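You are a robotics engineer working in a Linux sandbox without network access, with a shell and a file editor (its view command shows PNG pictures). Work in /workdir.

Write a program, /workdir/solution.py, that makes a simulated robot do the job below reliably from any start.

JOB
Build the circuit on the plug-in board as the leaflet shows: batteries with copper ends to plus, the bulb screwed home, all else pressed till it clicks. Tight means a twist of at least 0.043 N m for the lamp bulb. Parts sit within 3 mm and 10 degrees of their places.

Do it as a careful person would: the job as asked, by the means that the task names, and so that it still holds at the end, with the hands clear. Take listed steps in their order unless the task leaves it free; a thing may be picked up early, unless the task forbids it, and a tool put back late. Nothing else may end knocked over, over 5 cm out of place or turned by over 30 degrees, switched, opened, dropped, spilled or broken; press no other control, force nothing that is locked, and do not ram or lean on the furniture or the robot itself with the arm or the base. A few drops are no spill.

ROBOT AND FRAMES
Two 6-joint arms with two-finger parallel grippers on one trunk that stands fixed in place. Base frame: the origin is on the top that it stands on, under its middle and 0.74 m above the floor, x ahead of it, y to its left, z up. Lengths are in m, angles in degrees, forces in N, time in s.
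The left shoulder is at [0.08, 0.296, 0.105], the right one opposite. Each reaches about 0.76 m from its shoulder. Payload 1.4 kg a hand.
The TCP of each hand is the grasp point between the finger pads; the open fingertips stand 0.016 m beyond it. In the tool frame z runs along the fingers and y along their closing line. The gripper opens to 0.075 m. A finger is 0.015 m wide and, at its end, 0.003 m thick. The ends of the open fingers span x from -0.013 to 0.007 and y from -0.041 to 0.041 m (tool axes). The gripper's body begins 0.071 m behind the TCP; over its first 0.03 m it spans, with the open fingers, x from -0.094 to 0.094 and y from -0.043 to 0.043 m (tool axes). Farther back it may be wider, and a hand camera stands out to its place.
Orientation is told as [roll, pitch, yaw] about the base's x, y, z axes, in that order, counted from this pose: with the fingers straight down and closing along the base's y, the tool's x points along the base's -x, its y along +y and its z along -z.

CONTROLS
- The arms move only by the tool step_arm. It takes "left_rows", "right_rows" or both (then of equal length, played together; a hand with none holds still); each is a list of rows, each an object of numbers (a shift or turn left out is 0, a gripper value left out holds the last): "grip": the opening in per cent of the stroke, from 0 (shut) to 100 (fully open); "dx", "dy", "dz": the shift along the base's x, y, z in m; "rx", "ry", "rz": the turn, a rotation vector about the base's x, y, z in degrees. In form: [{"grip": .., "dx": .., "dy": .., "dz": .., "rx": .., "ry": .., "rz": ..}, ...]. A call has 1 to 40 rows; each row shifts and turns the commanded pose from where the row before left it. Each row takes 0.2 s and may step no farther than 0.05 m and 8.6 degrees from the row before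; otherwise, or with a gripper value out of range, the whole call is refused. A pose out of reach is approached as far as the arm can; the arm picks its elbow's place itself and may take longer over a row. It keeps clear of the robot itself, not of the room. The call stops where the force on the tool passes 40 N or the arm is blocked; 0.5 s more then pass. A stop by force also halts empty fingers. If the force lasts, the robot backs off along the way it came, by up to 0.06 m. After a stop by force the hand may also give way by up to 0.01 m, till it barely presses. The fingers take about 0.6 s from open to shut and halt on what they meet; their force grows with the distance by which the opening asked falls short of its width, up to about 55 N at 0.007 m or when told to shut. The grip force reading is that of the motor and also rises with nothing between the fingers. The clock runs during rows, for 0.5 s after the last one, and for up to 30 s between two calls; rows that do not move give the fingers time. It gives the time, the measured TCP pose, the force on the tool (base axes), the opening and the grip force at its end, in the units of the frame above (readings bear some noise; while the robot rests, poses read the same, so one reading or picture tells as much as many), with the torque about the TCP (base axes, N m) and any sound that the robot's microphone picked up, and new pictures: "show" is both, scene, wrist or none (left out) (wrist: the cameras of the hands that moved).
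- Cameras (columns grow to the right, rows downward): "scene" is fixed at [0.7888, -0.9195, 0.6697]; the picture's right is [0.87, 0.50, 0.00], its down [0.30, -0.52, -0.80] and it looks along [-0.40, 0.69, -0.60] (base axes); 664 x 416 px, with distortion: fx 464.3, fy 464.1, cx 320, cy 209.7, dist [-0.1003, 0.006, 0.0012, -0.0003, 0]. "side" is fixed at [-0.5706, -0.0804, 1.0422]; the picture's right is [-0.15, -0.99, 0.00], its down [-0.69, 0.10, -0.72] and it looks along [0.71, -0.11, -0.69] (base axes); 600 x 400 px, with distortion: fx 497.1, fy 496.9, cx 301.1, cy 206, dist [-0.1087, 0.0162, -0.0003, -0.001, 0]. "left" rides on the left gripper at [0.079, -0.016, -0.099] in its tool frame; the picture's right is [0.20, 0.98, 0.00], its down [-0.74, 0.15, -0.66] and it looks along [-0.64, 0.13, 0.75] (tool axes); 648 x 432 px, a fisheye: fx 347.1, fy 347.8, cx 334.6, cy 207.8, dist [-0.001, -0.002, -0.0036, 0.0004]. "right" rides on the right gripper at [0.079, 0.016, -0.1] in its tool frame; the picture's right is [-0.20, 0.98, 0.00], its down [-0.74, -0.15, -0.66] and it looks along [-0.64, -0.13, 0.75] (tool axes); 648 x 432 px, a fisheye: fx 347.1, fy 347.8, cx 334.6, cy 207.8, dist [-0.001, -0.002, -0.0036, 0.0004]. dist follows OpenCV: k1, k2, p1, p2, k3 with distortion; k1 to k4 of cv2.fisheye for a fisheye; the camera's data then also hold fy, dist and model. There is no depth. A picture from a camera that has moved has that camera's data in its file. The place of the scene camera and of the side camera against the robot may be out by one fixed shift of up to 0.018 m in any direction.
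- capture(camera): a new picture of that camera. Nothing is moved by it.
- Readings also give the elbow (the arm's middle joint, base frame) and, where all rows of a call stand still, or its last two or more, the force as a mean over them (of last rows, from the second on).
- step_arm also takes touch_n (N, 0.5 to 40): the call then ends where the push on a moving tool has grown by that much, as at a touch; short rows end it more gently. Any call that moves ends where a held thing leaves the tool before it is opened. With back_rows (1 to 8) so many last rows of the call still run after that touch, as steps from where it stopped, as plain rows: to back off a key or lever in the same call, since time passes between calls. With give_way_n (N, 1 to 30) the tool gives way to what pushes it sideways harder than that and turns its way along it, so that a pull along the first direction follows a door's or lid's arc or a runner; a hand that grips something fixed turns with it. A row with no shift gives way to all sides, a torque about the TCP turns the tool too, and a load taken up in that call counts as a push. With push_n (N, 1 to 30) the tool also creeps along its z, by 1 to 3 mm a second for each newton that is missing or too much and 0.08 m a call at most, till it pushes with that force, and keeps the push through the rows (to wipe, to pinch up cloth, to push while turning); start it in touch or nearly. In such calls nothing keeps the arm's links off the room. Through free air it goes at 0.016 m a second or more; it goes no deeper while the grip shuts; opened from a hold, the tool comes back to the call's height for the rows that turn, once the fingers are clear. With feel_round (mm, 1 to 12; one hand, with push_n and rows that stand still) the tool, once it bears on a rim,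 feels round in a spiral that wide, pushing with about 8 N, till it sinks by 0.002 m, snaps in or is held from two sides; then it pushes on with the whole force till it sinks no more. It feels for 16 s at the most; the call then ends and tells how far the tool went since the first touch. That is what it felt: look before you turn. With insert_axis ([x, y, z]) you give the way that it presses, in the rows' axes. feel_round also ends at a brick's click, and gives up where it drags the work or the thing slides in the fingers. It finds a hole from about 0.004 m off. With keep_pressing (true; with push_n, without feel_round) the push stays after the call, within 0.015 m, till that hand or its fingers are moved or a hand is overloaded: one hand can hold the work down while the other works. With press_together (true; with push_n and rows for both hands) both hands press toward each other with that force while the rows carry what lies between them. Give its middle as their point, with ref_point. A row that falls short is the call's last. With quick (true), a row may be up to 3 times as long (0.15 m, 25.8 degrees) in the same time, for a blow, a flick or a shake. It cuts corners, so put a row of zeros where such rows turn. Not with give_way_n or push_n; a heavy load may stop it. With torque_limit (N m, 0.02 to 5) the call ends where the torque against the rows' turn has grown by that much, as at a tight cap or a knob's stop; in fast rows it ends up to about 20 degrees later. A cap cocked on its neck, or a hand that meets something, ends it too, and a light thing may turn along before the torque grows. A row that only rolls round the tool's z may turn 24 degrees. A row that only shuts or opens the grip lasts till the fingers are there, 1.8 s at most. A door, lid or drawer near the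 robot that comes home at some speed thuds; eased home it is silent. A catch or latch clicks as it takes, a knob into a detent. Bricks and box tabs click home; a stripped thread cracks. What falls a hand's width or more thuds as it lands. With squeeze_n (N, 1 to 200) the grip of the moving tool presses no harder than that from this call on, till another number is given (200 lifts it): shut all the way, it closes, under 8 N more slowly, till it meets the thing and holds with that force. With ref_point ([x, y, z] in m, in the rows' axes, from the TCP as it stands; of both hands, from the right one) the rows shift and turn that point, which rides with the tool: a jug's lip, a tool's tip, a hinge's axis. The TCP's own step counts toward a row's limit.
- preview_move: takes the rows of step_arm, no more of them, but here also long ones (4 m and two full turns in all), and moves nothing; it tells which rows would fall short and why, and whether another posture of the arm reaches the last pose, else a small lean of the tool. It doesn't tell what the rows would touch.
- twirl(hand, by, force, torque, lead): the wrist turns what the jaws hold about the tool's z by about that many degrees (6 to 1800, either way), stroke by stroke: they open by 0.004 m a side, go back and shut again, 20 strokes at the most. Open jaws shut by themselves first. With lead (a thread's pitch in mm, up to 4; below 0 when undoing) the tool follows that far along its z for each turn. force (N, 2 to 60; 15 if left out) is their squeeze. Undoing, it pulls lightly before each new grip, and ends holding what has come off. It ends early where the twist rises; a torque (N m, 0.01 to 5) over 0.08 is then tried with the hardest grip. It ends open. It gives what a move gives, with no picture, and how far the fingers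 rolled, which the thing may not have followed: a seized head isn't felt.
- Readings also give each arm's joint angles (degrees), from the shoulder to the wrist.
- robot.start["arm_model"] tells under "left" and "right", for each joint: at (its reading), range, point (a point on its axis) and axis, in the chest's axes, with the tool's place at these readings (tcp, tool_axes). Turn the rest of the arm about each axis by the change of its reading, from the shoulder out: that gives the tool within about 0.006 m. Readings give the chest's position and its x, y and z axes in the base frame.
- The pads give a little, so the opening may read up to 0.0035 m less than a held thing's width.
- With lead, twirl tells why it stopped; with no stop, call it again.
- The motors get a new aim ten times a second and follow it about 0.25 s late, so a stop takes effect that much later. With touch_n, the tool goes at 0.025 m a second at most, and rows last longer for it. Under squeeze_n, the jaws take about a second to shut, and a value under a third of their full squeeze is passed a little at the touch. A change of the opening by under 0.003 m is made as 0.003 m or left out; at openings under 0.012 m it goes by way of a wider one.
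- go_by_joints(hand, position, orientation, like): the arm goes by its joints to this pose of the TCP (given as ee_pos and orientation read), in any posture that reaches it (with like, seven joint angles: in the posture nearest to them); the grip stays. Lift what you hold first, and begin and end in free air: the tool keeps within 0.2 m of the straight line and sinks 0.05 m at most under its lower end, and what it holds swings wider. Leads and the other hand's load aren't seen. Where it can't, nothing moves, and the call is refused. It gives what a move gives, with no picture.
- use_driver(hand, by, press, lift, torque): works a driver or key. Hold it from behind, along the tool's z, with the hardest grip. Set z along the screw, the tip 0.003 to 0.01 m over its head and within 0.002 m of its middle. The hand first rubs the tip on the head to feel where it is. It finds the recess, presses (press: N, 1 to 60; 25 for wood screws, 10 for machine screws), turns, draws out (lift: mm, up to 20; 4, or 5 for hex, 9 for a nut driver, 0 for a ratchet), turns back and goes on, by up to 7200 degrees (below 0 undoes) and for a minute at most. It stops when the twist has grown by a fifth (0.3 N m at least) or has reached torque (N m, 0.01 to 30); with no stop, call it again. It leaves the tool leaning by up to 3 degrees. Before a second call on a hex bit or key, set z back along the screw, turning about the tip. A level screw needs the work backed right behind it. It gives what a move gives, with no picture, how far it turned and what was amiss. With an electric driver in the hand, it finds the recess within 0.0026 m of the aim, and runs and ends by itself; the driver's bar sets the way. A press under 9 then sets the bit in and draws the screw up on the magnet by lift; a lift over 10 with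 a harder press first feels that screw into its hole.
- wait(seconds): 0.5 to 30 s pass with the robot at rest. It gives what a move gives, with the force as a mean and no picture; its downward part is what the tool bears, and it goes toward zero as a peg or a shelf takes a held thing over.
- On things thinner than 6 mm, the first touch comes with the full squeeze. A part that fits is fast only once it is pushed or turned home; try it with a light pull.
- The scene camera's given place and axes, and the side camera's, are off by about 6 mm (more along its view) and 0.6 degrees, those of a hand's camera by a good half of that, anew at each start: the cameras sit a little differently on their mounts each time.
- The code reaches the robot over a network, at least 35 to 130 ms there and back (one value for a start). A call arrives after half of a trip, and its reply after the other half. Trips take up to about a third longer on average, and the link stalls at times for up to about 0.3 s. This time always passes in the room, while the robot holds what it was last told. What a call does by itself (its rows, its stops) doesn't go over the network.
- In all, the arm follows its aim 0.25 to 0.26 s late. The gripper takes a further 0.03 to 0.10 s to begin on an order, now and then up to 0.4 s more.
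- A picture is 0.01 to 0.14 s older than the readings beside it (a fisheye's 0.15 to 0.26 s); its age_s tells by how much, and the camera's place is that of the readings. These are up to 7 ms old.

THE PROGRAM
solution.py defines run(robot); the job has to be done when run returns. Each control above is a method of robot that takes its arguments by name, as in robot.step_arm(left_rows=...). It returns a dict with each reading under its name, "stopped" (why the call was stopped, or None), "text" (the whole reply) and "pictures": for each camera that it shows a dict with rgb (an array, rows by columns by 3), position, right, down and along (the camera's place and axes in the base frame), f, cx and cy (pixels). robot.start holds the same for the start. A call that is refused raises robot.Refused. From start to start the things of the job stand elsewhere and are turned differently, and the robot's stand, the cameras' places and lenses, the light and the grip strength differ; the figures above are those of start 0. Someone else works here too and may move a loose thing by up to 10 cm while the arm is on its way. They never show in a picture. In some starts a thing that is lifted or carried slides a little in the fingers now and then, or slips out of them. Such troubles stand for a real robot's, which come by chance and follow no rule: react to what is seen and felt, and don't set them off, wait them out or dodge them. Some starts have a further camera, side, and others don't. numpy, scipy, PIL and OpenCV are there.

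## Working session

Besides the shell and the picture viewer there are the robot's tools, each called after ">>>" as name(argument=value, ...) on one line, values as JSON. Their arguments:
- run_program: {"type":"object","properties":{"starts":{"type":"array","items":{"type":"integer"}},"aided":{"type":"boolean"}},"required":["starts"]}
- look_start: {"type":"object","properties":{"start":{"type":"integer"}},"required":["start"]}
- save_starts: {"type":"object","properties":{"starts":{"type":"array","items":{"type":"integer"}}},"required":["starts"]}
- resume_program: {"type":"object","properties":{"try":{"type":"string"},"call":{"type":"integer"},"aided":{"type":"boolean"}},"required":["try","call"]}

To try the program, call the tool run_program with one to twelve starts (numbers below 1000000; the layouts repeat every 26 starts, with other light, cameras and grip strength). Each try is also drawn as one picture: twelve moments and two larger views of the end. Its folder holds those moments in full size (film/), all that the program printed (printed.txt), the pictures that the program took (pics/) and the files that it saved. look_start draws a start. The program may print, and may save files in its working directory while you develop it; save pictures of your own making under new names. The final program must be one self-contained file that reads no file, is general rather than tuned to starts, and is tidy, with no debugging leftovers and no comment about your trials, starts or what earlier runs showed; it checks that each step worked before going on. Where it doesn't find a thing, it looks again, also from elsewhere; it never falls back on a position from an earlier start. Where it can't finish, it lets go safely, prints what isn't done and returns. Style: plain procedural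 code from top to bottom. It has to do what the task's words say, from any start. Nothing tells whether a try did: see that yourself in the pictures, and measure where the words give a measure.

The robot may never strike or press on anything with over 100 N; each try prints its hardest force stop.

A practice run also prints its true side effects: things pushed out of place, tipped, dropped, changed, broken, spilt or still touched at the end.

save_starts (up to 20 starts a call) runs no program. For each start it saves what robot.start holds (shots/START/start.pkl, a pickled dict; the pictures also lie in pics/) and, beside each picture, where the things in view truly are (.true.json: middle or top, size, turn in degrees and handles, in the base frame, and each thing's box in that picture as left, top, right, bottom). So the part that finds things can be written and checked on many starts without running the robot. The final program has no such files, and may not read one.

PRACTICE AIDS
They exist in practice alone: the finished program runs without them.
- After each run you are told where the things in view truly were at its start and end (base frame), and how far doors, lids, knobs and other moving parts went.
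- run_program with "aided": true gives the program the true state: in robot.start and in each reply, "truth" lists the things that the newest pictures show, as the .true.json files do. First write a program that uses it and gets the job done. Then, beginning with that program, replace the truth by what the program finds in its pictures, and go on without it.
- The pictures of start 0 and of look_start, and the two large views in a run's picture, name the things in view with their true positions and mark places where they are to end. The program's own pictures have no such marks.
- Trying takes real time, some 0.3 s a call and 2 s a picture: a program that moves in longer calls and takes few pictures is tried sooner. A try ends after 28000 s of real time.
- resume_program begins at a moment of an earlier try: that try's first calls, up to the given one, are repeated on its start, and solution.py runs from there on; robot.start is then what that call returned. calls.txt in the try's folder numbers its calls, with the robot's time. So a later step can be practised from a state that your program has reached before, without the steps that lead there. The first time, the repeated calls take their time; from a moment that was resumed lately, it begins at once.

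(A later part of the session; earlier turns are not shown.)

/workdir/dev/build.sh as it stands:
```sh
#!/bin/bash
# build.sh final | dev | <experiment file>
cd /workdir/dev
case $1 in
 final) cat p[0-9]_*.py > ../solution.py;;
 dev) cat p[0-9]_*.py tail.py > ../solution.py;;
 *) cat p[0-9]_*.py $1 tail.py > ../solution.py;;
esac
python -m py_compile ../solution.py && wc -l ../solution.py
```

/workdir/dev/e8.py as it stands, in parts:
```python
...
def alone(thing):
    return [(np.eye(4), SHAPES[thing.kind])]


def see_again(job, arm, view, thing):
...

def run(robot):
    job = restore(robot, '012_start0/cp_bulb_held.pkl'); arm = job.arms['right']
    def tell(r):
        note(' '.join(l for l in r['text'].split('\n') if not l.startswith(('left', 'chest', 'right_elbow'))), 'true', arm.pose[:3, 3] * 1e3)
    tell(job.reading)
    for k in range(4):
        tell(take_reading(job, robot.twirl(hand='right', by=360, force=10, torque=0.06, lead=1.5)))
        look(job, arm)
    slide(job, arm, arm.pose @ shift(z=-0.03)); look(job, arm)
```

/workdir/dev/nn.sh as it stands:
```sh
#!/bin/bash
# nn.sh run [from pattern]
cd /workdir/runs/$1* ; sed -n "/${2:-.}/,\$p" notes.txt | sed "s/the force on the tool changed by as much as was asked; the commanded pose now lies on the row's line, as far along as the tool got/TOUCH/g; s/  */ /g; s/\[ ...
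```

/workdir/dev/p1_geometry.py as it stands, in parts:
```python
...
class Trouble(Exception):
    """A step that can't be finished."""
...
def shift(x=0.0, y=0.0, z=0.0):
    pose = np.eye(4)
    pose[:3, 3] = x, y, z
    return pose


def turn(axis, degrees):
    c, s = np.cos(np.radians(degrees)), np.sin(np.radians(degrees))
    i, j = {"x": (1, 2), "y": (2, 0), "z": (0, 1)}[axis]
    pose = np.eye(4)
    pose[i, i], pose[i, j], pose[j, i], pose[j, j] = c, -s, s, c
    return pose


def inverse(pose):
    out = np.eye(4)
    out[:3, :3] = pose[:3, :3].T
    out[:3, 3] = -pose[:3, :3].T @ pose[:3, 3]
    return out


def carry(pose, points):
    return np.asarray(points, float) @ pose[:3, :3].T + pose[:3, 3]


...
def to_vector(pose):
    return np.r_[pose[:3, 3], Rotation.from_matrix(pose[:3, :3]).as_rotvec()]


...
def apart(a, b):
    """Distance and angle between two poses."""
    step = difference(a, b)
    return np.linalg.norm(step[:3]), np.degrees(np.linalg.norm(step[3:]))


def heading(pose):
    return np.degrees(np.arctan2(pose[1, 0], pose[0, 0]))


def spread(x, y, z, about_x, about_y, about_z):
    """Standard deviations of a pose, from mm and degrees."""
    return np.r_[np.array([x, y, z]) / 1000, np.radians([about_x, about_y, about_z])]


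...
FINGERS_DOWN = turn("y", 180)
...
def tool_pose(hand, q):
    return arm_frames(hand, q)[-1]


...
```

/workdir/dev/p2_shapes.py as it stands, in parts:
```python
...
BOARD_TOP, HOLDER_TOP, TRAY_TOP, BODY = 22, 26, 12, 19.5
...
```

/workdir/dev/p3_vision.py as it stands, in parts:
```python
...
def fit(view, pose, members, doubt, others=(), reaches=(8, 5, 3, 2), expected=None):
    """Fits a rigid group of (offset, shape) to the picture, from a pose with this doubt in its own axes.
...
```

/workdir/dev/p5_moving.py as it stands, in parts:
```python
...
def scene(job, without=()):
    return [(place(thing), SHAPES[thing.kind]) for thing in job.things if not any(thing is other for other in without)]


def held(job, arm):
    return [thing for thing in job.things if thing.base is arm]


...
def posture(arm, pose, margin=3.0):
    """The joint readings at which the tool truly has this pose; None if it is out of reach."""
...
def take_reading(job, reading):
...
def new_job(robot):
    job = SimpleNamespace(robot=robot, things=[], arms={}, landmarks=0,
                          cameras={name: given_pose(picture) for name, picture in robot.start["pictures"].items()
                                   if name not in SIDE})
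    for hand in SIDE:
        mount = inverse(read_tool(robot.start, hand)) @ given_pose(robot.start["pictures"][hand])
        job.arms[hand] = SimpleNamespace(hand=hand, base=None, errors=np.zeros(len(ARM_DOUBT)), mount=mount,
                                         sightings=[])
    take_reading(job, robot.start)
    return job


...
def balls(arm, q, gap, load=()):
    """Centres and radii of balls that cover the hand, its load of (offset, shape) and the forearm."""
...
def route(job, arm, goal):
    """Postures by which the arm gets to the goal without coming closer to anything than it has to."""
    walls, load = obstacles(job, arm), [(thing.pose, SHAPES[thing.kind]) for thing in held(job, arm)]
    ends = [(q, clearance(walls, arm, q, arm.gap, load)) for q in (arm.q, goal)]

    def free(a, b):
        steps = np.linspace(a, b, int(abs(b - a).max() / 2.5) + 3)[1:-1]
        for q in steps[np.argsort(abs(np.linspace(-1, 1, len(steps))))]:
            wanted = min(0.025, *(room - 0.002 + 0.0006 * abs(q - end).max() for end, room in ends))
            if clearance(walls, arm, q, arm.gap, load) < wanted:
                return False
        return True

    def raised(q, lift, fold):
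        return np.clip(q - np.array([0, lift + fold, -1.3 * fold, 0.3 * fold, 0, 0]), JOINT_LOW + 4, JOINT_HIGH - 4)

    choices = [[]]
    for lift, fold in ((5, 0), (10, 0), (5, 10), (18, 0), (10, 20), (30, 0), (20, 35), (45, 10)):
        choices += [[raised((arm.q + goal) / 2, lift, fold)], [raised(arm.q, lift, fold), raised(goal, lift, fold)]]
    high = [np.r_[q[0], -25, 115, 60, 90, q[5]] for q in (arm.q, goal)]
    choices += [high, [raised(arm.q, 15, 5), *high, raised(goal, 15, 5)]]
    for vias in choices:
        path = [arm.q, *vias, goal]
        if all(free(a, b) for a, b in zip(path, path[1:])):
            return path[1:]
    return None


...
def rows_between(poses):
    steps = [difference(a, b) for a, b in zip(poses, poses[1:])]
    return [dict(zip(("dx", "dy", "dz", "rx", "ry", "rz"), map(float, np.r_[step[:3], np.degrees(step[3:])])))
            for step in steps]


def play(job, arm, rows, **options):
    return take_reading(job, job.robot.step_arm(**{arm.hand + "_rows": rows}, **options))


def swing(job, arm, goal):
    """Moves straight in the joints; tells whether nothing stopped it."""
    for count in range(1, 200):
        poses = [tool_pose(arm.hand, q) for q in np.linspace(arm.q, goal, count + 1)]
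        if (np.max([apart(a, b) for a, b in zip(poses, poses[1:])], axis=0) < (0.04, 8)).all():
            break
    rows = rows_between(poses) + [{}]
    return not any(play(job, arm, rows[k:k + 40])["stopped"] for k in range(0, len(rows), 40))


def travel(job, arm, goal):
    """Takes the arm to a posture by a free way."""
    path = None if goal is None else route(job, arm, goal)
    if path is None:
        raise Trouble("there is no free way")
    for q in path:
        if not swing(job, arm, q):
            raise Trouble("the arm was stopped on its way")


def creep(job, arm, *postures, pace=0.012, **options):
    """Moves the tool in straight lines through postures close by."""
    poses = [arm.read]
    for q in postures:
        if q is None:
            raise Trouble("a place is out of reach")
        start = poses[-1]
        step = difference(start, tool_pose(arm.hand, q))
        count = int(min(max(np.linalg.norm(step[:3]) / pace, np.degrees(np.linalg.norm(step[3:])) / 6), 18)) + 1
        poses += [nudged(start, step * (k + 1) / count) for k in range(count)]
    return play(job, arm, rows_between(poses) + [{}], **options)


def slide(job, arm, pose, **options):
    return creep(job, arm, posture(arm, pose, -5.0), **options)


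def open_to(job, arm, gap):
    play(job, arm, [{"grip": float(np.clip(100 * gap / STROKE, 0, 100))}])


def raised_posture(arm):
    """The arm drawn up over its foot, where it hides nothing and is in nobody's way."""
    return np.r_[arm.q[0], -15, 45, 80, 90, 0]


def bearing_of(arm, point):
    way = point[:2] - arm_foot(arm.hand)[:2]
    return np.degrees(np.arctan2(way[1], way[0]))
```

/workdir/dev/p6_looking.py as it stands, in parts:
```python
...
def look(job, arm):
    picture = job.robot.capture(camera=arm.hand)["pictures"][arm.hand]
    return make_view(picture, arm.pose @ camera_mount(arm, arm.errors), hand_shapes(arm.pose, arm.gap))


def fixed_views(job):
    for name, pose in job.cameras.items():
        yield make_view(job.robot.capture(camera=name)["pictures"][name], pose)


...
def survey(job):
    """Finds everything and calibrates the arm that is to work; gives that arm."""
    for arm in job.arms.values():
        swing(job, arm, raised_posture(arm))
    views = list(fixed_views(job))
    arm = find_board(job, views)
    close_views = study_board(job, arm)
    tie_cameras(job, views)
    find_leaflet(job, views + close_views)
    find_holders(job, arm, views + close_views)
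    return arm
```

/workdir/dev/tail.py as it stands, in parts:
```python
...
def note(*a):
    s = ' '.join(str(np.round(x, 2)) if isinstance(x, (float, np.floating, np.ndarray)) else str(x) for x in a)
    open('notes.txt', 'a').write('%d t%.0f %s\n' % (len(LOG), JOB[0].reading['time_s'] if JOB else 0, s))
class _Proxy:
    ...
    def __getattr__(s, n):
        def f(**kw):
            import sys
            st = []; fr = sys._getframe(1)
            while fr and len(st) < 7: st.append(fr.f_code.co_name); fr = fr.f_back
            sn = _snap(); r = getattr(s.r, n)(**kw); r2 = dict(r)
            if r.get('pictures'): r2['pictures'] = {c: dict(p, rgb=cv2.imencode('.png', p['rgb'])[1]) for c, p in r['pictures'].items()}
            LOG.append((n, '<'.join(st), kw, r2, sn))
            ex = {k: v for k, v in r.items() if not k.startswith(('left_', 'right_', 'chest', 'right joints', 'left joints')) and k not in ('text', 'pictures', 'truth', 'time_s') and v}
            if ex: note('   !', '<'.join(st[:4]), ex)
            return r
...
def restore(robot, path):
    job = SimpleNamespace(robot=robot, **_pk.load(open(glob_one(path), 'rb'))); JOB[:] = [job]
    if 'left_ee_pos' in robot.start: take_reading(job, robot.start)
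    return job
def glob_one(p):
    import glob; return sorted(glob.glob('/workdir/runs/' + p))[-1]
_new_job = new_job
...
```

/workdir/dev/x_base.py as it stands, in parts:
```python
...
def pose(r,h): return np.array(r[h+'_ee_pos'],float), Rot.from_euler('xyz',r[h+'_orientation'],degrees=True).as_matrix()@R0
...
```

```bash
cd /workdir/dev; python - <<'EOF'
s=open('p5_moving.py').read()
a=s.index("def play("); b=s.index("def open_to(")
s=s[:a]+'''def play(job, arm, rows, **options):
    """Runs rows, notes what is heard, and tells whether they ran to their end."""
    for first in range(0, len(rows), 40):
        reading = take_reading(job, job.robot.step_arm(**{arm.hand + "_rows": rows[first:first + 40]}, **options))
        job.sounds += str(reading.get("heard") or "")
        if reading["stopped"]:
            arm.aim = arm.q
            return False
    return True


def move(job, arm, *postures, pace=0.012, touching=False, **options):
    """Moves straight in the joints through these postures, by so many m a row; tells whether nothing stopped it.

    The rows start from the arm's aim: where it is when free, which makes up for its lag, or where it would be
    if it weren't touching something.
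    """
    poses, start = [tool_pose(arm.hand, arm.aim)], arm.aim
    for goal in postures:
        if goal is None:
            raise Trouble("a place is out of reach")
        for count in range(1, 200):
            leg = [tool_pose(arm.hand, q) for q in np.linspace(start, goal, count + 1)]
            if (np.max([apart(a, b) for a, b in zip(leg, leg[1:])], axis=0) < (pace, 8)).all():
                break
        poses, start = poses + leg[1:], goal
    arrived = play(job, arm, rows_between(poses) + [{}], **options)
    arm.aim = start if arrived and touching else arm.q
    return arrived


def travel(job, arm, goal):
    """Takes the arm to a posture by a free way."""
    path = None if goal is None else route(job, arm, goal)
    if path is None:
        raise Trouble("there is no free way")
    if not move(job, arm, *path, pace=0.04):
        raise Trouble("the arm was stopped on its way")


def slide(job, arm, pose, **options):
    return move(job, arm, posture(arm, pose, -5.0), **options)


'''+s[b:]
s=s.replace("job = SimpleNamespace(robot=robot, things=[], arms={}, landmarks=0,","job = SimpleNamespace(robot=robot, things=[], arms={}, landmarks=0, sounds=\"\",")
s=s.replace("    take_reading(job, robot.start)\n    return job","    take_reading(job, robot.start)\n    for arm in job.arms.values():\n        arm.aim = arm.q\n    return job")
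s=s.replace('''    def free(a, b):''','''    def free(a, b, berth):''').replace("wanted = min(0.025, *","wanted = min(berth, *")
s=s.replace('''    for vias in choices:
        path = [arm.q, *vias, goal]
        if all(free(a, b) for''','''    for berth, vias in product((0.025, 0.014, 0.006), choices):
        path = [arm.q, *vias, goal]
        if all(free(a, b, berth) for''')
open('p5_moving.py','w').write(s)
s=open('p6_looking.py').read()
s=s.replace("swing(job, arm, raised_posture(arm))","move(job, arm, raised_posture(arm), pace=0.04)")
open('p6_looking.py','w').write(s)
s=open('tail.py').read()
s=s.replace("    if 'left_ee_pos' in robot.start: take_reading(job, robot.start)\n","    if 'left_ee_pos' in robot.start: take_reading(job, robot.start)\n    job.sounds = ''\n    for a in job.arms.values(): a.aim = a.q\n")
s=s.replace("k not in ('text', 'pictures', 'truth', 'time_s')","k not in ('text', 'pictures', 'truth', 'time_s') and not k.startswith('stopped in')")
open('tail.py','w').write(s)
s=open('ebase.py').read().replace('creep(','move(')
open('ebase.py','w').write(s)
s+='''def run(robot):
    job = restore(robot, '012_start0/cp_bulb_held.pkl'); arm = job.arms['right']
    part = held(job, arm)[0]
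    def tell(tag):
        r = job.reading
        note(tag, 'tcp', carry(inverse(axis), arm.pose[:3, 3]) * 1e3, 'q6', arm.q[5], 'F', np.array(r['right_force']), 'T', np.array(r['right_ft_torque']), 'gap', arm.gap * 1e3, r['right_gripper_force'])
    view = look(job, arm); see_again(job, arm, view, job.board)
    axis = job.board.pose @ shift(0.048, 0.023, BOARD_TOP / 1000)
    tell('start')
    arm.aim = posture(arm, shift(z=-0.004) @ arm.pose)
    def at(yaw, z): return posture(arm, axis @ shift(z=z) @ turn('z', yaw) @ FINGERS_DOWN, 4)
    yaw0 = heading(inverse(axis) @ arm.pose @ inverse(FINGERS_DOWN))
    z = carry(inverse(axis), arm.pose[:3, 3])[2]
    ok = [y for y in np.arange(yaw0 - 224, yaw0 + 225, 7) if at(y, z) is not None and abs((at(y, z)[5] - arm.q[5]) + (y - yaw0)) < 40]
    note('range', yaw0, min(ok), max(ok), z * 1e3)
    first = yaw0
    for k in range(8):
        yaws = np.arange(first, min(ok) - 1, -7)
        done = move(job, arm, *[at(y, z - 0.003 - 0.0008 * i / 26) for i, y in enumerate(yaws)], touching=True, torque_limit=0.06)
        tell('stroke %d %s' % (k, done))
        z = carry(inverse(axis), arm.pose[:3, 3])[2]
        now = min(yaws, key=lambda y: abs(at(y, z)[5] - arm.q[5]))
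        open_to(job, arm, 0.032)
        move(job, arm, *[at(y, 0.054) for y in np.arange(now, max(ok) + 1, 7)])
        view = look(job, arm); see_again(job, arm, view, job.board)
        axis = job.board.pose @ shift(0.048, 0.023, BOARD_TOP / 1000)
        f = fit(view, axis @ shift(z=0.025), alone(part), spread(0.3, 0.3, 4, 0.1, 0.1, 0.1), scene(job, [part]))
        note('bulb', to_vector(inverse(axis) @ f.pose)[:3] * 1e3, f.share, f.count)
        first, z = max(ok), to_vector(inverse(axis) @ f.pose)[2] + 0.029
        move(job, arm, at(first, z)); tell('back')
        play(job, arm, [{"grip": 0}, {}], squeeze_n=10); tell('closed')
    open_to(job, arm, 0.032)
    slide(job, arm, arm.pose @ shift(z=-0.03)); look(job, arm)
'''
open('/workdir/dev/e8.py','w').write(s)
EOF
./build.sh e8.py
```

```text
1301 ../solution.py
```

>>> resume_program(try="012_start0", call=151)

```text
start 0: the program ran to its end; ended at 396 s after 52 calls; force stops 0; side effects: none; picture: runs/014_start0/film.png
truly, at the start (base frame, m): circuit board middle [0.374, -0.196, 0.02], turned -59.0 degrees; battery middle [0.623, -0.493, 0.023], turned -63.0 degrees; battery middle [0.663, -0.473, 0.023], turned -63.0 degrees; switch block middle [0.552, -0.417, 0.035], turned -45.0 degrees; link block middle [0.142, -0.126, 0.03], turned -47.0 degrees; lamp block middle [0.495, -0.36, 0.036], turned -45.0 degrees; motor block middle [0.127, -0.044, 0.048], turned -47.0 degrees; link block middle [0.552, -0.304, 0.03], turned -45.0 degrees; link block middle [0.609, -0.36, 0.03], turned -45.0 degrees; buzzer block middle [0.208, -0.064, 0.035], turned -47.0 degrees; lamp bulb middle [0.212, 0.105, 0.03], turned -38.0 degrees; toy propeller middle [0.249, 0.145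, 0.023], turned -38.0 degrees; bulb holder middle [0.234, 0.133, 0.011], turned -38.0 degrees; leaflet middle [0.618, -0.042, 0.133], turned -37.0 degrees; small block holder middle [0.151, -0.07, 0.013], turned -47.0 degrees
truly, at the end (base frame, m): circuit board middle [0.367, -0.2, 0.02], turned -59.0 degrees; battery middle [0.623, -0.493, 0.023], turned -63.0 degrees; battery middle [0.663, -0.473, 0.023], turned -63.0 degrees; switch block middle [0.552, -0.417, 0.035], turned -45.0 degrees; link block middle [0.372, -0.253, 0.026], turned 121.0 degrees; lamp block middle [0.412, -0.229, 0.032], turned -59.0 degrees; motor block middle [0.323, -0.17, 0.044], turned -59.0 degrees; link block middle [0.552, -0.304, 0.03], turned -45.0 degrees; link block middle [0.609, -0.36, 0.03], turned -45.0 degrees; buzzer block middle [0.333, -0.276, 0.031], turned 121.0 degrees; lamp bulb middle [0.412, -0.229, 0.06], turned -118.0 degrees; toy propeller middle [0.318, -0.169, 0.08], turned 167.0 degrees; large block holder middle [0.552, -0.36, 0.013], turned -45.0 degrees; leaflet middle [0.618, -0.042, 0.133], turned -37.0 degrees; small block holder middle [0.151, -0.07, 0.013], turned -47.0 degrees; battery holder middle [0.642, -0.484, 0.011], turned -63.0 degrees
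calls 53 pics 10 real 248 cpu 5
```

```bash
/workdir/dev/nn.sh 014 . 220
```

```text
1 t236 see_again board [1.56 -0.1 -0.63 -0.06 -0.24 -0.16] 0.75 1625 0.85 z 0.06
1 t236 start tcp [-2.54 4.61 55.74] q6 -51.52 F [0.5 0.7 2.9] T [0.04 0.03 0.03] gap 18.8 9.9
1 t236 range 134.83 -40.17 190.83 55.74
2 t236 ! play<move<run<run {'stopped': 'stopped in row 10 (right hand): the torque grew by the amount asked; the commanded pose is now the measured one'}
2 t240 stroke 0 False tcp [-0.04 3.42 55.48] q6 -0.89 F [1.7 1. 0.9] T [-0.11 0.05 -0.02] gap 18.8 10.8
5 t246 see_again board [0.49 0.56 0.4 0.32 0.13 -0.13] 0.81 1421 0.86 z 0.46
5 t246 bulb [0.08 0.02 25.86] 0.62 91
6 t248 back tcp [0.41 -1.39 54.32] q6 -109.44 F [-4.8 -0.5 -2. ] T [0.08 -0.05 -0.05] gap 31.8 0.1
7 t250 closed tcp [0.1 -0.11 54.59] q6 -109.59 F [1.2 0.1 0. ] T [-0.03 -0.01 0. ] gap 18.8 12.8
8 t261 stroke 1 True tcp [-1.85 0.98 53.26] q6 107.94 F [2.7 -0.4 2.3] T [-0.05 0.01 0.03] gap 18.8 13.1
11 t270 see_again board [-0.28 -0.17 -0.14 -0.04 -0.04 0.05] 0.81 1407 0.85 z 0.32
11 t270 bulb [0.09 0.04 24.59] 0.68 84
12 t272 back tcp [0.58 -0.65 53.62] q6 -109.47 F [1.8 1.1 0.9] T [0. 0.03 -0.03] gap 31.8 0.1
13 t273 closed tcp [0.09 0.3 53.79] q6 -109.49 F [1. 0.5 0.2] T [0. 0.06 -0.01] gap 18.4 7.9
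14 t285 stroke 2 True tcp [-2.17 1.31 52.32] q6 108.28 F [0.4 0.1 2.1] T [-0.01 -0.07 0.05] gap 18.4 8.2
17 t294 see_again board [-0.06 0.13 0.18 -0.03 0.01 0.07] 0.8 1410 0.83 z 0.51
17 t294 bulb [0.08 0. 23.54] 0.49 81
18 t296 back tcp [1.21 -0.07 53.16] q6 -109.6 F [1.1 0. 0.2] T [-0.03 0.01 -0.02] gap 32.2 0.1
19 t298 closed tcp [1.1 -0.06 53.35] q6 -109.79 F [0.8 0.8 0.4] T [0.02 -0.09 0.01] gap 18.8 8.9
20 t308 stroke 3 True tcp [-2.06 1.07 52.04] q6 107.99 F [1.5 0.5 1.7] T [-0.02 -0.05 0. ] gap 18.8 8.5
23 t317 see_again board [0.32 -0.54 -0.3 -0.08 0.02 -0.06] 0.81 1420 0.85 z 0.21
23 t317 bulb [0.09 -0.1 22.61] 0.65 79
24 t319 back tcp [-0.51 -1.43 53.45] q6 -109.42 F [-0.3 -0.2 -0.9] T [-0.01 0.03 -0.03] gap 31.8 0.0
25 t321 closed tcp [-0.32 -0.06 54.05] q6 -109.48 F [0. 0.4 1.1] T [-0.05 0. -0.03] gap 18.8 13.7
26 t330 stroke 4 True tcp [-1.48 0.88 52.48] q6 107.75 F [0.7 -0.3 2.2] T [-0.08 0.03 0.01] gap 18.6 13.2
29 t339 see_again board [0.07 0.53 0.3 0.02 -0.03 -0.03] 0.82 1413 0.85 z 0.51
29 t339 bulb [0.05 0.08 21.85] 0.61 76
30 t340 back tcp [-0.58 -0.96 50.97] q6 -109.32 F [1.6 -0.5 0.8] T [-0.05 0. -0.02] gap 31.6 0.0
31 t342 closed tcp [0.05 -0.46 50.37] q6 -109.6 F [-1.8 -1.1 0.1] T [-0.02 -0.01 -0.03] gap 18.4 10.0
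32 t354 stroke 5 True tcp [-0.47 -0.34 49.43] q6 106.84 F [0.8 -0.3 1.9] T [-0.02 0.05 0.15] gap 18.8 11.5
35 t363 see_again board [-0.21 0.15 -0.02 0.04 0. 0.05] 0.77 1422 0.85 z 0.49
35 t363 bulb [0.05 0.17 21.1 ] 0.73 77
36 t364 back tcp [0.29 -1.85 50.27] q6 -109.3 F [3.6 2. 1.5] T [-0.02 0.07 -0.08] gap 31.8 0.1
37 t367 closed tcp [0.35 -0.68 50.66] q6 -109.76 F [1.6 0.8 1.2] T [-0.03 0.06 -0.06] gap 18.0 11.6
38 t374 stroke 6 True tcp [-0.99 -0.05 48.97] q6 106.83 F [1.5 -0.3 1.9] T [-0.01 0. 0.12] gap 18.8 11.3
41 t383 see_again board [0.11 -0.11 -0.24 0.08 -0.02 -0.04] 0.82 1408 0.85 z 0.25
41 t383 bulb [0.08 0.11 20.82] 0.86 76
42 t384 back tcp [-0.08 -0.65 49.97] q6 -109.45 F [1.2 0.5 -0.4] T [-0.03 -0.02 0.02] gap 31.8 0.1
43 t386 closed tcp [-0.42 -0.46 50.26] q6 -109.3 F [-0.2 -0.1 -0.4] T [0.02 -0.02 0.05] gap 18.0 12.0
44 t386 ! play<move<run<run {'stopped': 'stopped in row 3 (right hand): the torque grew by the amount asked; the commanded pose is now the measured one'}
44 t388 stroke 7 False tcp [0.89 -0.57 50.44] q6 -101.97 F [2.7 2. -0.5] T [-0.02 -0.04 -0.1 ] gap 18.6 11.2
47 t390 see_again board [-0.01 -0.25 -0.19 -0.03 -0.02 0.03] 0.82 1430 0.85 z 0.07
47 t390 bulb [0.09 0.01 21.13] 0.78 76
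48 t392 back tcp [0.09 0.4 52.02] q6 -109.33 F [1. 0.1 0. ] T [-0.01 0.07 0.01] gap 31.6 0.1
49 t394 closed tcp [0.08 0.41 52.02] q6 -109.43 F [0.2 0.7 -0.3] T [-0.01 -0.02 -0.03] gap 18.4 7.2
```

```bash
cd /workdir/dev; tail -5 ../runs/014_start0/calls.txt; cp ebase.py e9.py; cat >> e9.py <<'EOF'
def run(robot):
    job = restore(robot, '012_start0/cp_bulb_held.pkl'); arm = job.arms['right']
    view = look(job, arm); see_again(job, arm, view, job.board)
    axis = job.board.pose @ shift(0.048, 0.023, BOARD_TOP / 1000)
    def tell(tag):
        r = job.reading
        note(tag, 'tcp', carry(inverse(axis), arm.pose[:3, 3]) * 1e3, 'lag6', arm.aim[5] - arm.q[5], 'F', np.array(r['right_force']), 'T', np.array(r['right_ft_torque']), 'gap', arm.gap * 1e3, r['right_gripper_force'])
    def at(yaw, z): return posture(arm, axis @ shift(z=z) @ turn('z', yaw) @ FINGERS_DOWN, 4)
    yaw = heading(inverse(axis) @ arm.pose @ inverse(FINGERS_DOWN))
    for f in (5, 7, 10, 16, 25, 40, 200):
        open_to(job, arm, 0.03); move(job, arm, at(yaw, 0.05))
        play(job, arm, [{"grip": 0}, {}], squeeze_n=f); tell('closed %d' % f)
        for k in range(2):
            move(job, arm, *[at(yaw - y, 0.049) for y in (7, 14)], touching=True); yaw -= 14; tell('turned')
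    open_to(job, arm, 0.032)
    slide(job, arm, arm.pose @ shift(z=-0.03)); look(job, arm)
EOF
./build.sh e9.py
```

```text
199 391.7 s step_arm
200 393.7 s step_arm
201 394.7 s step_arm
202 396.2 s step_arm
203 396.3 s capture
1284 ../solution.py
```

>>> resume_program(try="014_start0", call=199)

```text
start 0: the program ran to its end; ended at 440 s after 39 calls; force stops 0; side effects: none; picture: runs/015_start0/film.png
truly, at the start (base frame, m): circuit board middle [0.374, -0.196, 0.02], turned -59.0 degrees; battery middle [0.623, -0.493, 0.023], turned -63.0 degrees; battery middle [0.663, -0.473, 0.023], turned -63.0 degrees; switch block middle [0.552, -0.417, 0.035], turned -45.0 degrees; link block middle [0.142, -0.126, 0.03], turned -47.0 degrees; lamp block middle [0.495, -0.36, 0.036], turned -45.0 degrees; motor block middle [0.127, -0.044, 0.048], turned -47.0 degrees; link block middle [0.552, -0.304, 0.03], turned -45.0 degrees; link block middle [0.609, -0.36, 0.03], turned -45.0 degrees; buzzer block middle [0.208, -0.064, 0.035], turned -47.0 degrees; lamp bulb middle [0.212, 0.105, 0.03], turned -38.0 degrees; toy propeller middle [0.249, 0.145, 0.023], turned -38.0 degrees; bulb holder middle [0.234, 0.133, 0.011], turned -38.0 degrees; leaflet middle [0.618, -0.042, 0.133], turned -37.0 degrees; small block holder middle [0.151, -0.07, 0.013], turned -47.0 degrees
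truly, at the end (base frame, m): circuit board middle [0.367, -0.2, 0.02], turned -59.0 degrees; battery middle [0.623, -0.493, 0.023], turned -63.0 degrees; battery middle [0.663, -0.473, 0.023], turned -63.0 degrees; switch block middle [0.552, -0.417, 0.035], turned -45.0 degrees; link block middle [0.372, -0.253, 0.026], turned 121.0 degrees; lamp block middle [0.412, -0.229, 0.032], turned -59.0 degrees; motor block middle [0.323, -0.17, 0.044], turned -59.0 degrees; link block middle [0.552, -0.304, 0.03], turned -45.0 degrees; link block middle [0.609, -0.36, 0.03], turned -45.0 degrees; buzzer block middle [0.333, -0.276, 0.031], turned 121.0 degrees; lamp bulb middle [0.412, -0.229, 0.06], turned -119.0 degrees; toy propeller middle [0.318, -0.169, 0.08], turned 166.0 degrees; large block holder middle [0.552, -0.36, 0.013], turned -45.0 degrees; leaflet middle [0.618, -0.042, 0.133], turned -37.0 degrees; small block holder middle [0.151, -0.07, 0.013], turned -47.0 degrees; battery holder middle [0.642, -0.484, 0.011], turned -63.0 degrees
calls 40 pics 2 real 69 cpu 1
```

```bash
/workdir/dev/nn.sh 015 . 220
```

```text
1 t392 see_again board [1.79 0.58 -0.39 0.25 -0.13 -0.22] 0.82 1421 0.87 z 0.3
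4 t397 closed 5 tcp [0.03 -0.1 50.33] lag6 0.11 F [0.6 0.9 -0.3] T [0.01 0.02 0.03] gap 18.4 6.4
5 t398 turned tcp [0.31 -0.19 50.12] lag6 0.83 F [-1. -1.3 0.4] T [0. 0.02 0.07] gap 19.0 5.3
6 t400 turned tcp [0.96 -0.88 50.07] lag6 0.44 F [-1.2 0.1 0.9] T [0.01 0.01 0.02] gap 18.8 4.6
9 t403 closed 7 tcp [0.43 -0.66 50.06] lag6 -0.17 F [-1.3 -0.6 -0.2] T [0.06 -0.03 0. ] gap 18.6 5.3
10 t404 turned tcp [0.1 -0.64 49.62] lag6 0.41 F [-3.3 -0.9 1.2] T [-0.02 0.07 0.04] gap 18.6 4.6
11 t406 turned tcp [-1.23 -0.09 49.63] lag6 0.43 F [-3.1 -1.5 0. ] T [0.02 0.04 0.06] gap 19.0 6.4
14 t410 closed 10 tcp [-1.42 -0.1 49.19] lag6 -0.26 F [0.2 0.4 -0.7] T [0. -0.01 0.04] gap 18.8 11.5
15 t411 turned tcp [-0.4 -0.88 49.11] lag6 0.17 F [-0.2 0.2 -0.7] T [0. 0.02 0.05] gap 18.4 8.3
16 t413 turned tcp [-0.9 -0.81 49.44] lag6 0.5 F [-6.5 -1.1 -0.8] T [0.07 -0.11 0.15] gap 18.8 10.7
19 t417 closed 16 tcp [-0.6 -0.93 49.81] lag6 -0.49 F [-1.5 0.5 -0.6] T [-0.09 -0.09 0.06] gap 18.8 15.6
20 t418 turned tcp [-0.63 -2.75 49.98] lag6 0.2 F [-1.6 0.1 -0.7] T [-0.01 -0.04 0.11] gap 18.6 13.9
21 t419 turned tcp [-0.98 -1.48 50.2 ] lag6 0.18 F [4.8 1.8 2.4] T [-0.1 0.03 0.22] gap 18.4 12.8
24 t423 closed 25 tcp [-0.61 0.41 50.84] lag6 -0.18 F [1.8 0.1 1.5] T [-0.06 -0.01 0.09] gap 18.0 20.6
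25 t424 turned tcp [-0.67 -0.2 50.82] lag6 0.75 F [1.2 0.7 1.4] T [-0.07 0.03 0.16] gap 18.4 22.9
26 t425 turned tcp [-0.68 0.18 50.76] lag6 0.42 F [2.1 1. 1. ] T [-0.05 0.07 0.15] gap 18.4 21.7
29 t429 closed 40 tcp [-0.28 0.54 51.02] lag6 -0.56 F [-1.3 0.5 -1.1] T [0. -0.08 -0.01] gap 18.0 32.7
30 t430 turned tcp [-0.65 0.02 50.91] lag6 3.15 F [1.6 0.6 2.6] T [0.04 -0.07 0.38] gap 18.0 32.2
31 t432 turned tcp [-1.23 0.01 50.97] lag6 1.04 F [0.7 -0.2 1.1] T [0.01 0. 0.2 ] gap 18.4 33.4
34 t435 closed 200 tcp [-0.53 0.32 50. ] lag6 -0.01 F [1.4 0.2 1.1] T [0. -0.01 0. ] gap 17.8 55.5
35 t436 turned tcp [-1.3 -0.15 49.98] lag6 2.23 F [1.9 0.5 1.3] T [-0.01 0.06 0.45] gap 17.8 54.5
36 t437 turned tcp [-3.09 0.47 49.61] lag6 3.47 F [2.8 0.7 3.2] T [-0.02 -0.02 0.62] gap 18.4 55.1
```

```bash
cd /workdir/dev; cp ebase.py e10.py; cat >> e10.py <<'EOF'
def run(robot):
    job = restore(robot, '011_start0/cp_survey.pkl'); arm = job.arms['right']
    open_to(job, arm, 0.022)
    p = np.array([0.46, -0.53, 0])
    for tilt, roll in ((0, 0), (35, 0), (45, 0), (55, 0), (65, 0), (55, 30), (55, 60), (55, 90), (45, 60), (45, 30), (55, -30)):
        T = lambda z: shift(p[0], p[1], z) @ turn('z', bearing_of(arm, p)) @ turn('y', -tilt) @ FINGERS_DOWN @ turn('z', roll)
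        if tilt == 0: travel(job, arm, posture(arm, T(0.07)))
        else: move(job, arm, posture(arm, T(0.075)), pace=0.03)
        ok = slide(job, arm, T(0.0), pace=0.004, touch_n=4)
        hand = balls(arm, arm.q, arm.gap)[0]; low = hand[:, 2] - hand[:, 3]
        note(tilt, roll, ok, 'z', arm.pose[2, 3] * 1e3, 'down', -arm.pose[2, :3], 'model low', low.min() * 1e3, carry(inverse(arm.pose), hand[low.argmin(), :3]) * 1e3, 'F', np.array(job.reading['right_force']), np.array(job.reading['right_ft_torque']))
        if (tilt, roll) in ((55, 0), (55, 90)): list(fixed_views(job))
        slide(job, arm, T(0.075), pace=0.03)
EOF
./build.sh e10.py; sed -n 25,28p ../runs/011_start0/calls.txt
```

```text
1281 ../solution.py
25 52.1 s step_arm
26 52.2 s capture
27 59.5 s step_arm
28 60.9 s step_arm
```

>>> resume_program(try="011_start0", call=27)

```text
start 0: the program ran to its end; ended at 61 s after 1 calls; force stops 0; side effects: none; picture: runs/016_start0/film.png
truly, at the start (base frame, m): circuit board middle [0.374, -0.196, 0.02], turned -59.0 degrees; battery middle [0.623, -0.493, 0.023], turned -63.0 degrees; battery middle [0.663, -0.473, 0.023], turned -63.0 degrees; switch block middle [0.552, -0.417, 0.035], turned -45.0 degrees; link block middle [0.142, -0.126, 0.03], turned -47.0 degrees; lamp block middle [0.495, -0.36, 0.036], turned -45.0 degrees; motor block middle [0.127, -0.044, 0.048], turned -47.0 degrees; link block middle [0.552, -0.304, 0.03], turned -45.0 degrees; link block middle [0.609, -0.36, 0.03], turned -45.0 degrees; buzzer block middle [0.208, -0.064, 0.035], turned -47.0 degrees; lamp bulb middle [0.212, 0.105, 0.03], turned -38.0 degrees; toy propeller middle [0.249, 0.145, 0.023], turned -38.0 degrees; bulb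 holder middle [0.234, 0.133, 0.011], turned -38.0 degrees; leaflet middle [0.618, -0.042, 0.133], turned -37.0 degrees; small block holder middle [0.151, -0.07, 0.013], turned -47.0 degrees
truly, at the end (base frame, m): circuit board middle [0.374, -0.196, 0.02], turned -59.0 degrees; battery middle [0.623, -0.493, 0.023], turned -63.0 degrees; battery middle [0.663, -0.473, 0.023], turned -63.0 degrees; switch block middle [0.552, -0.417, 0.035], turned -45.0 degrees; link block middle [0.142, -0.126, 0.03], turned -47.0 degrees; lamp block middle [0.495, -0.36, 0.036], turned -45.0 degrees; motor block middle [0.127, -0.044, 0.048], turned -47.0 degrees; link block middle [0.552, -0.304, 0.03], turned -45.0 degrees; link block middle [0.609, -0.36, 0.03], turned -45.0 degrees; buzzer block middle [0.208, -0.064, 0.035], turned -47.0 degrees; lamp bulb middle [0.212, 0.105, 0.03], turned -38.0 degrees; toy propeller middle [0.249, 0.145, 0.023], turned -38.0 degrees; large block holder middle [0.552, -0.36, 0.013], turned -45.0 degrees; small block holder middle [0.151, -0.07, 0.013], turned -47.0 degrees; battery holder middle [0.642, -0.484, 0.011], turned -63.0 degrees; leaflet middle [0.618, -0.042, 0.133], turned -37.0 degrees
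Traceback (most recent call last):
  File "solution.py", line 1273, in run
    try: _run(_Proxy(robot))
         ~~~~^^^^^^^^^^^^^^^
  File "solution.py", line 1210, in run
    if tilt == 0: travel(job, arm, posture(arm, T(0.07)))
                  ~~~~~~^^^^^^^^^^^^^^^^^^^^^^^^^^^^^^^^^
  File "solution.py", line 781, in travel
    raise Trouble("there is no free way")
<run_path>.Trouble: there is no free way

calls 2 pics 0 real 1 cpu 0
```

```bash
/workdir/dev/nn.sh 016 . 220 | grep -v '!'
```

```text
1 t60 checkpoint fail
```

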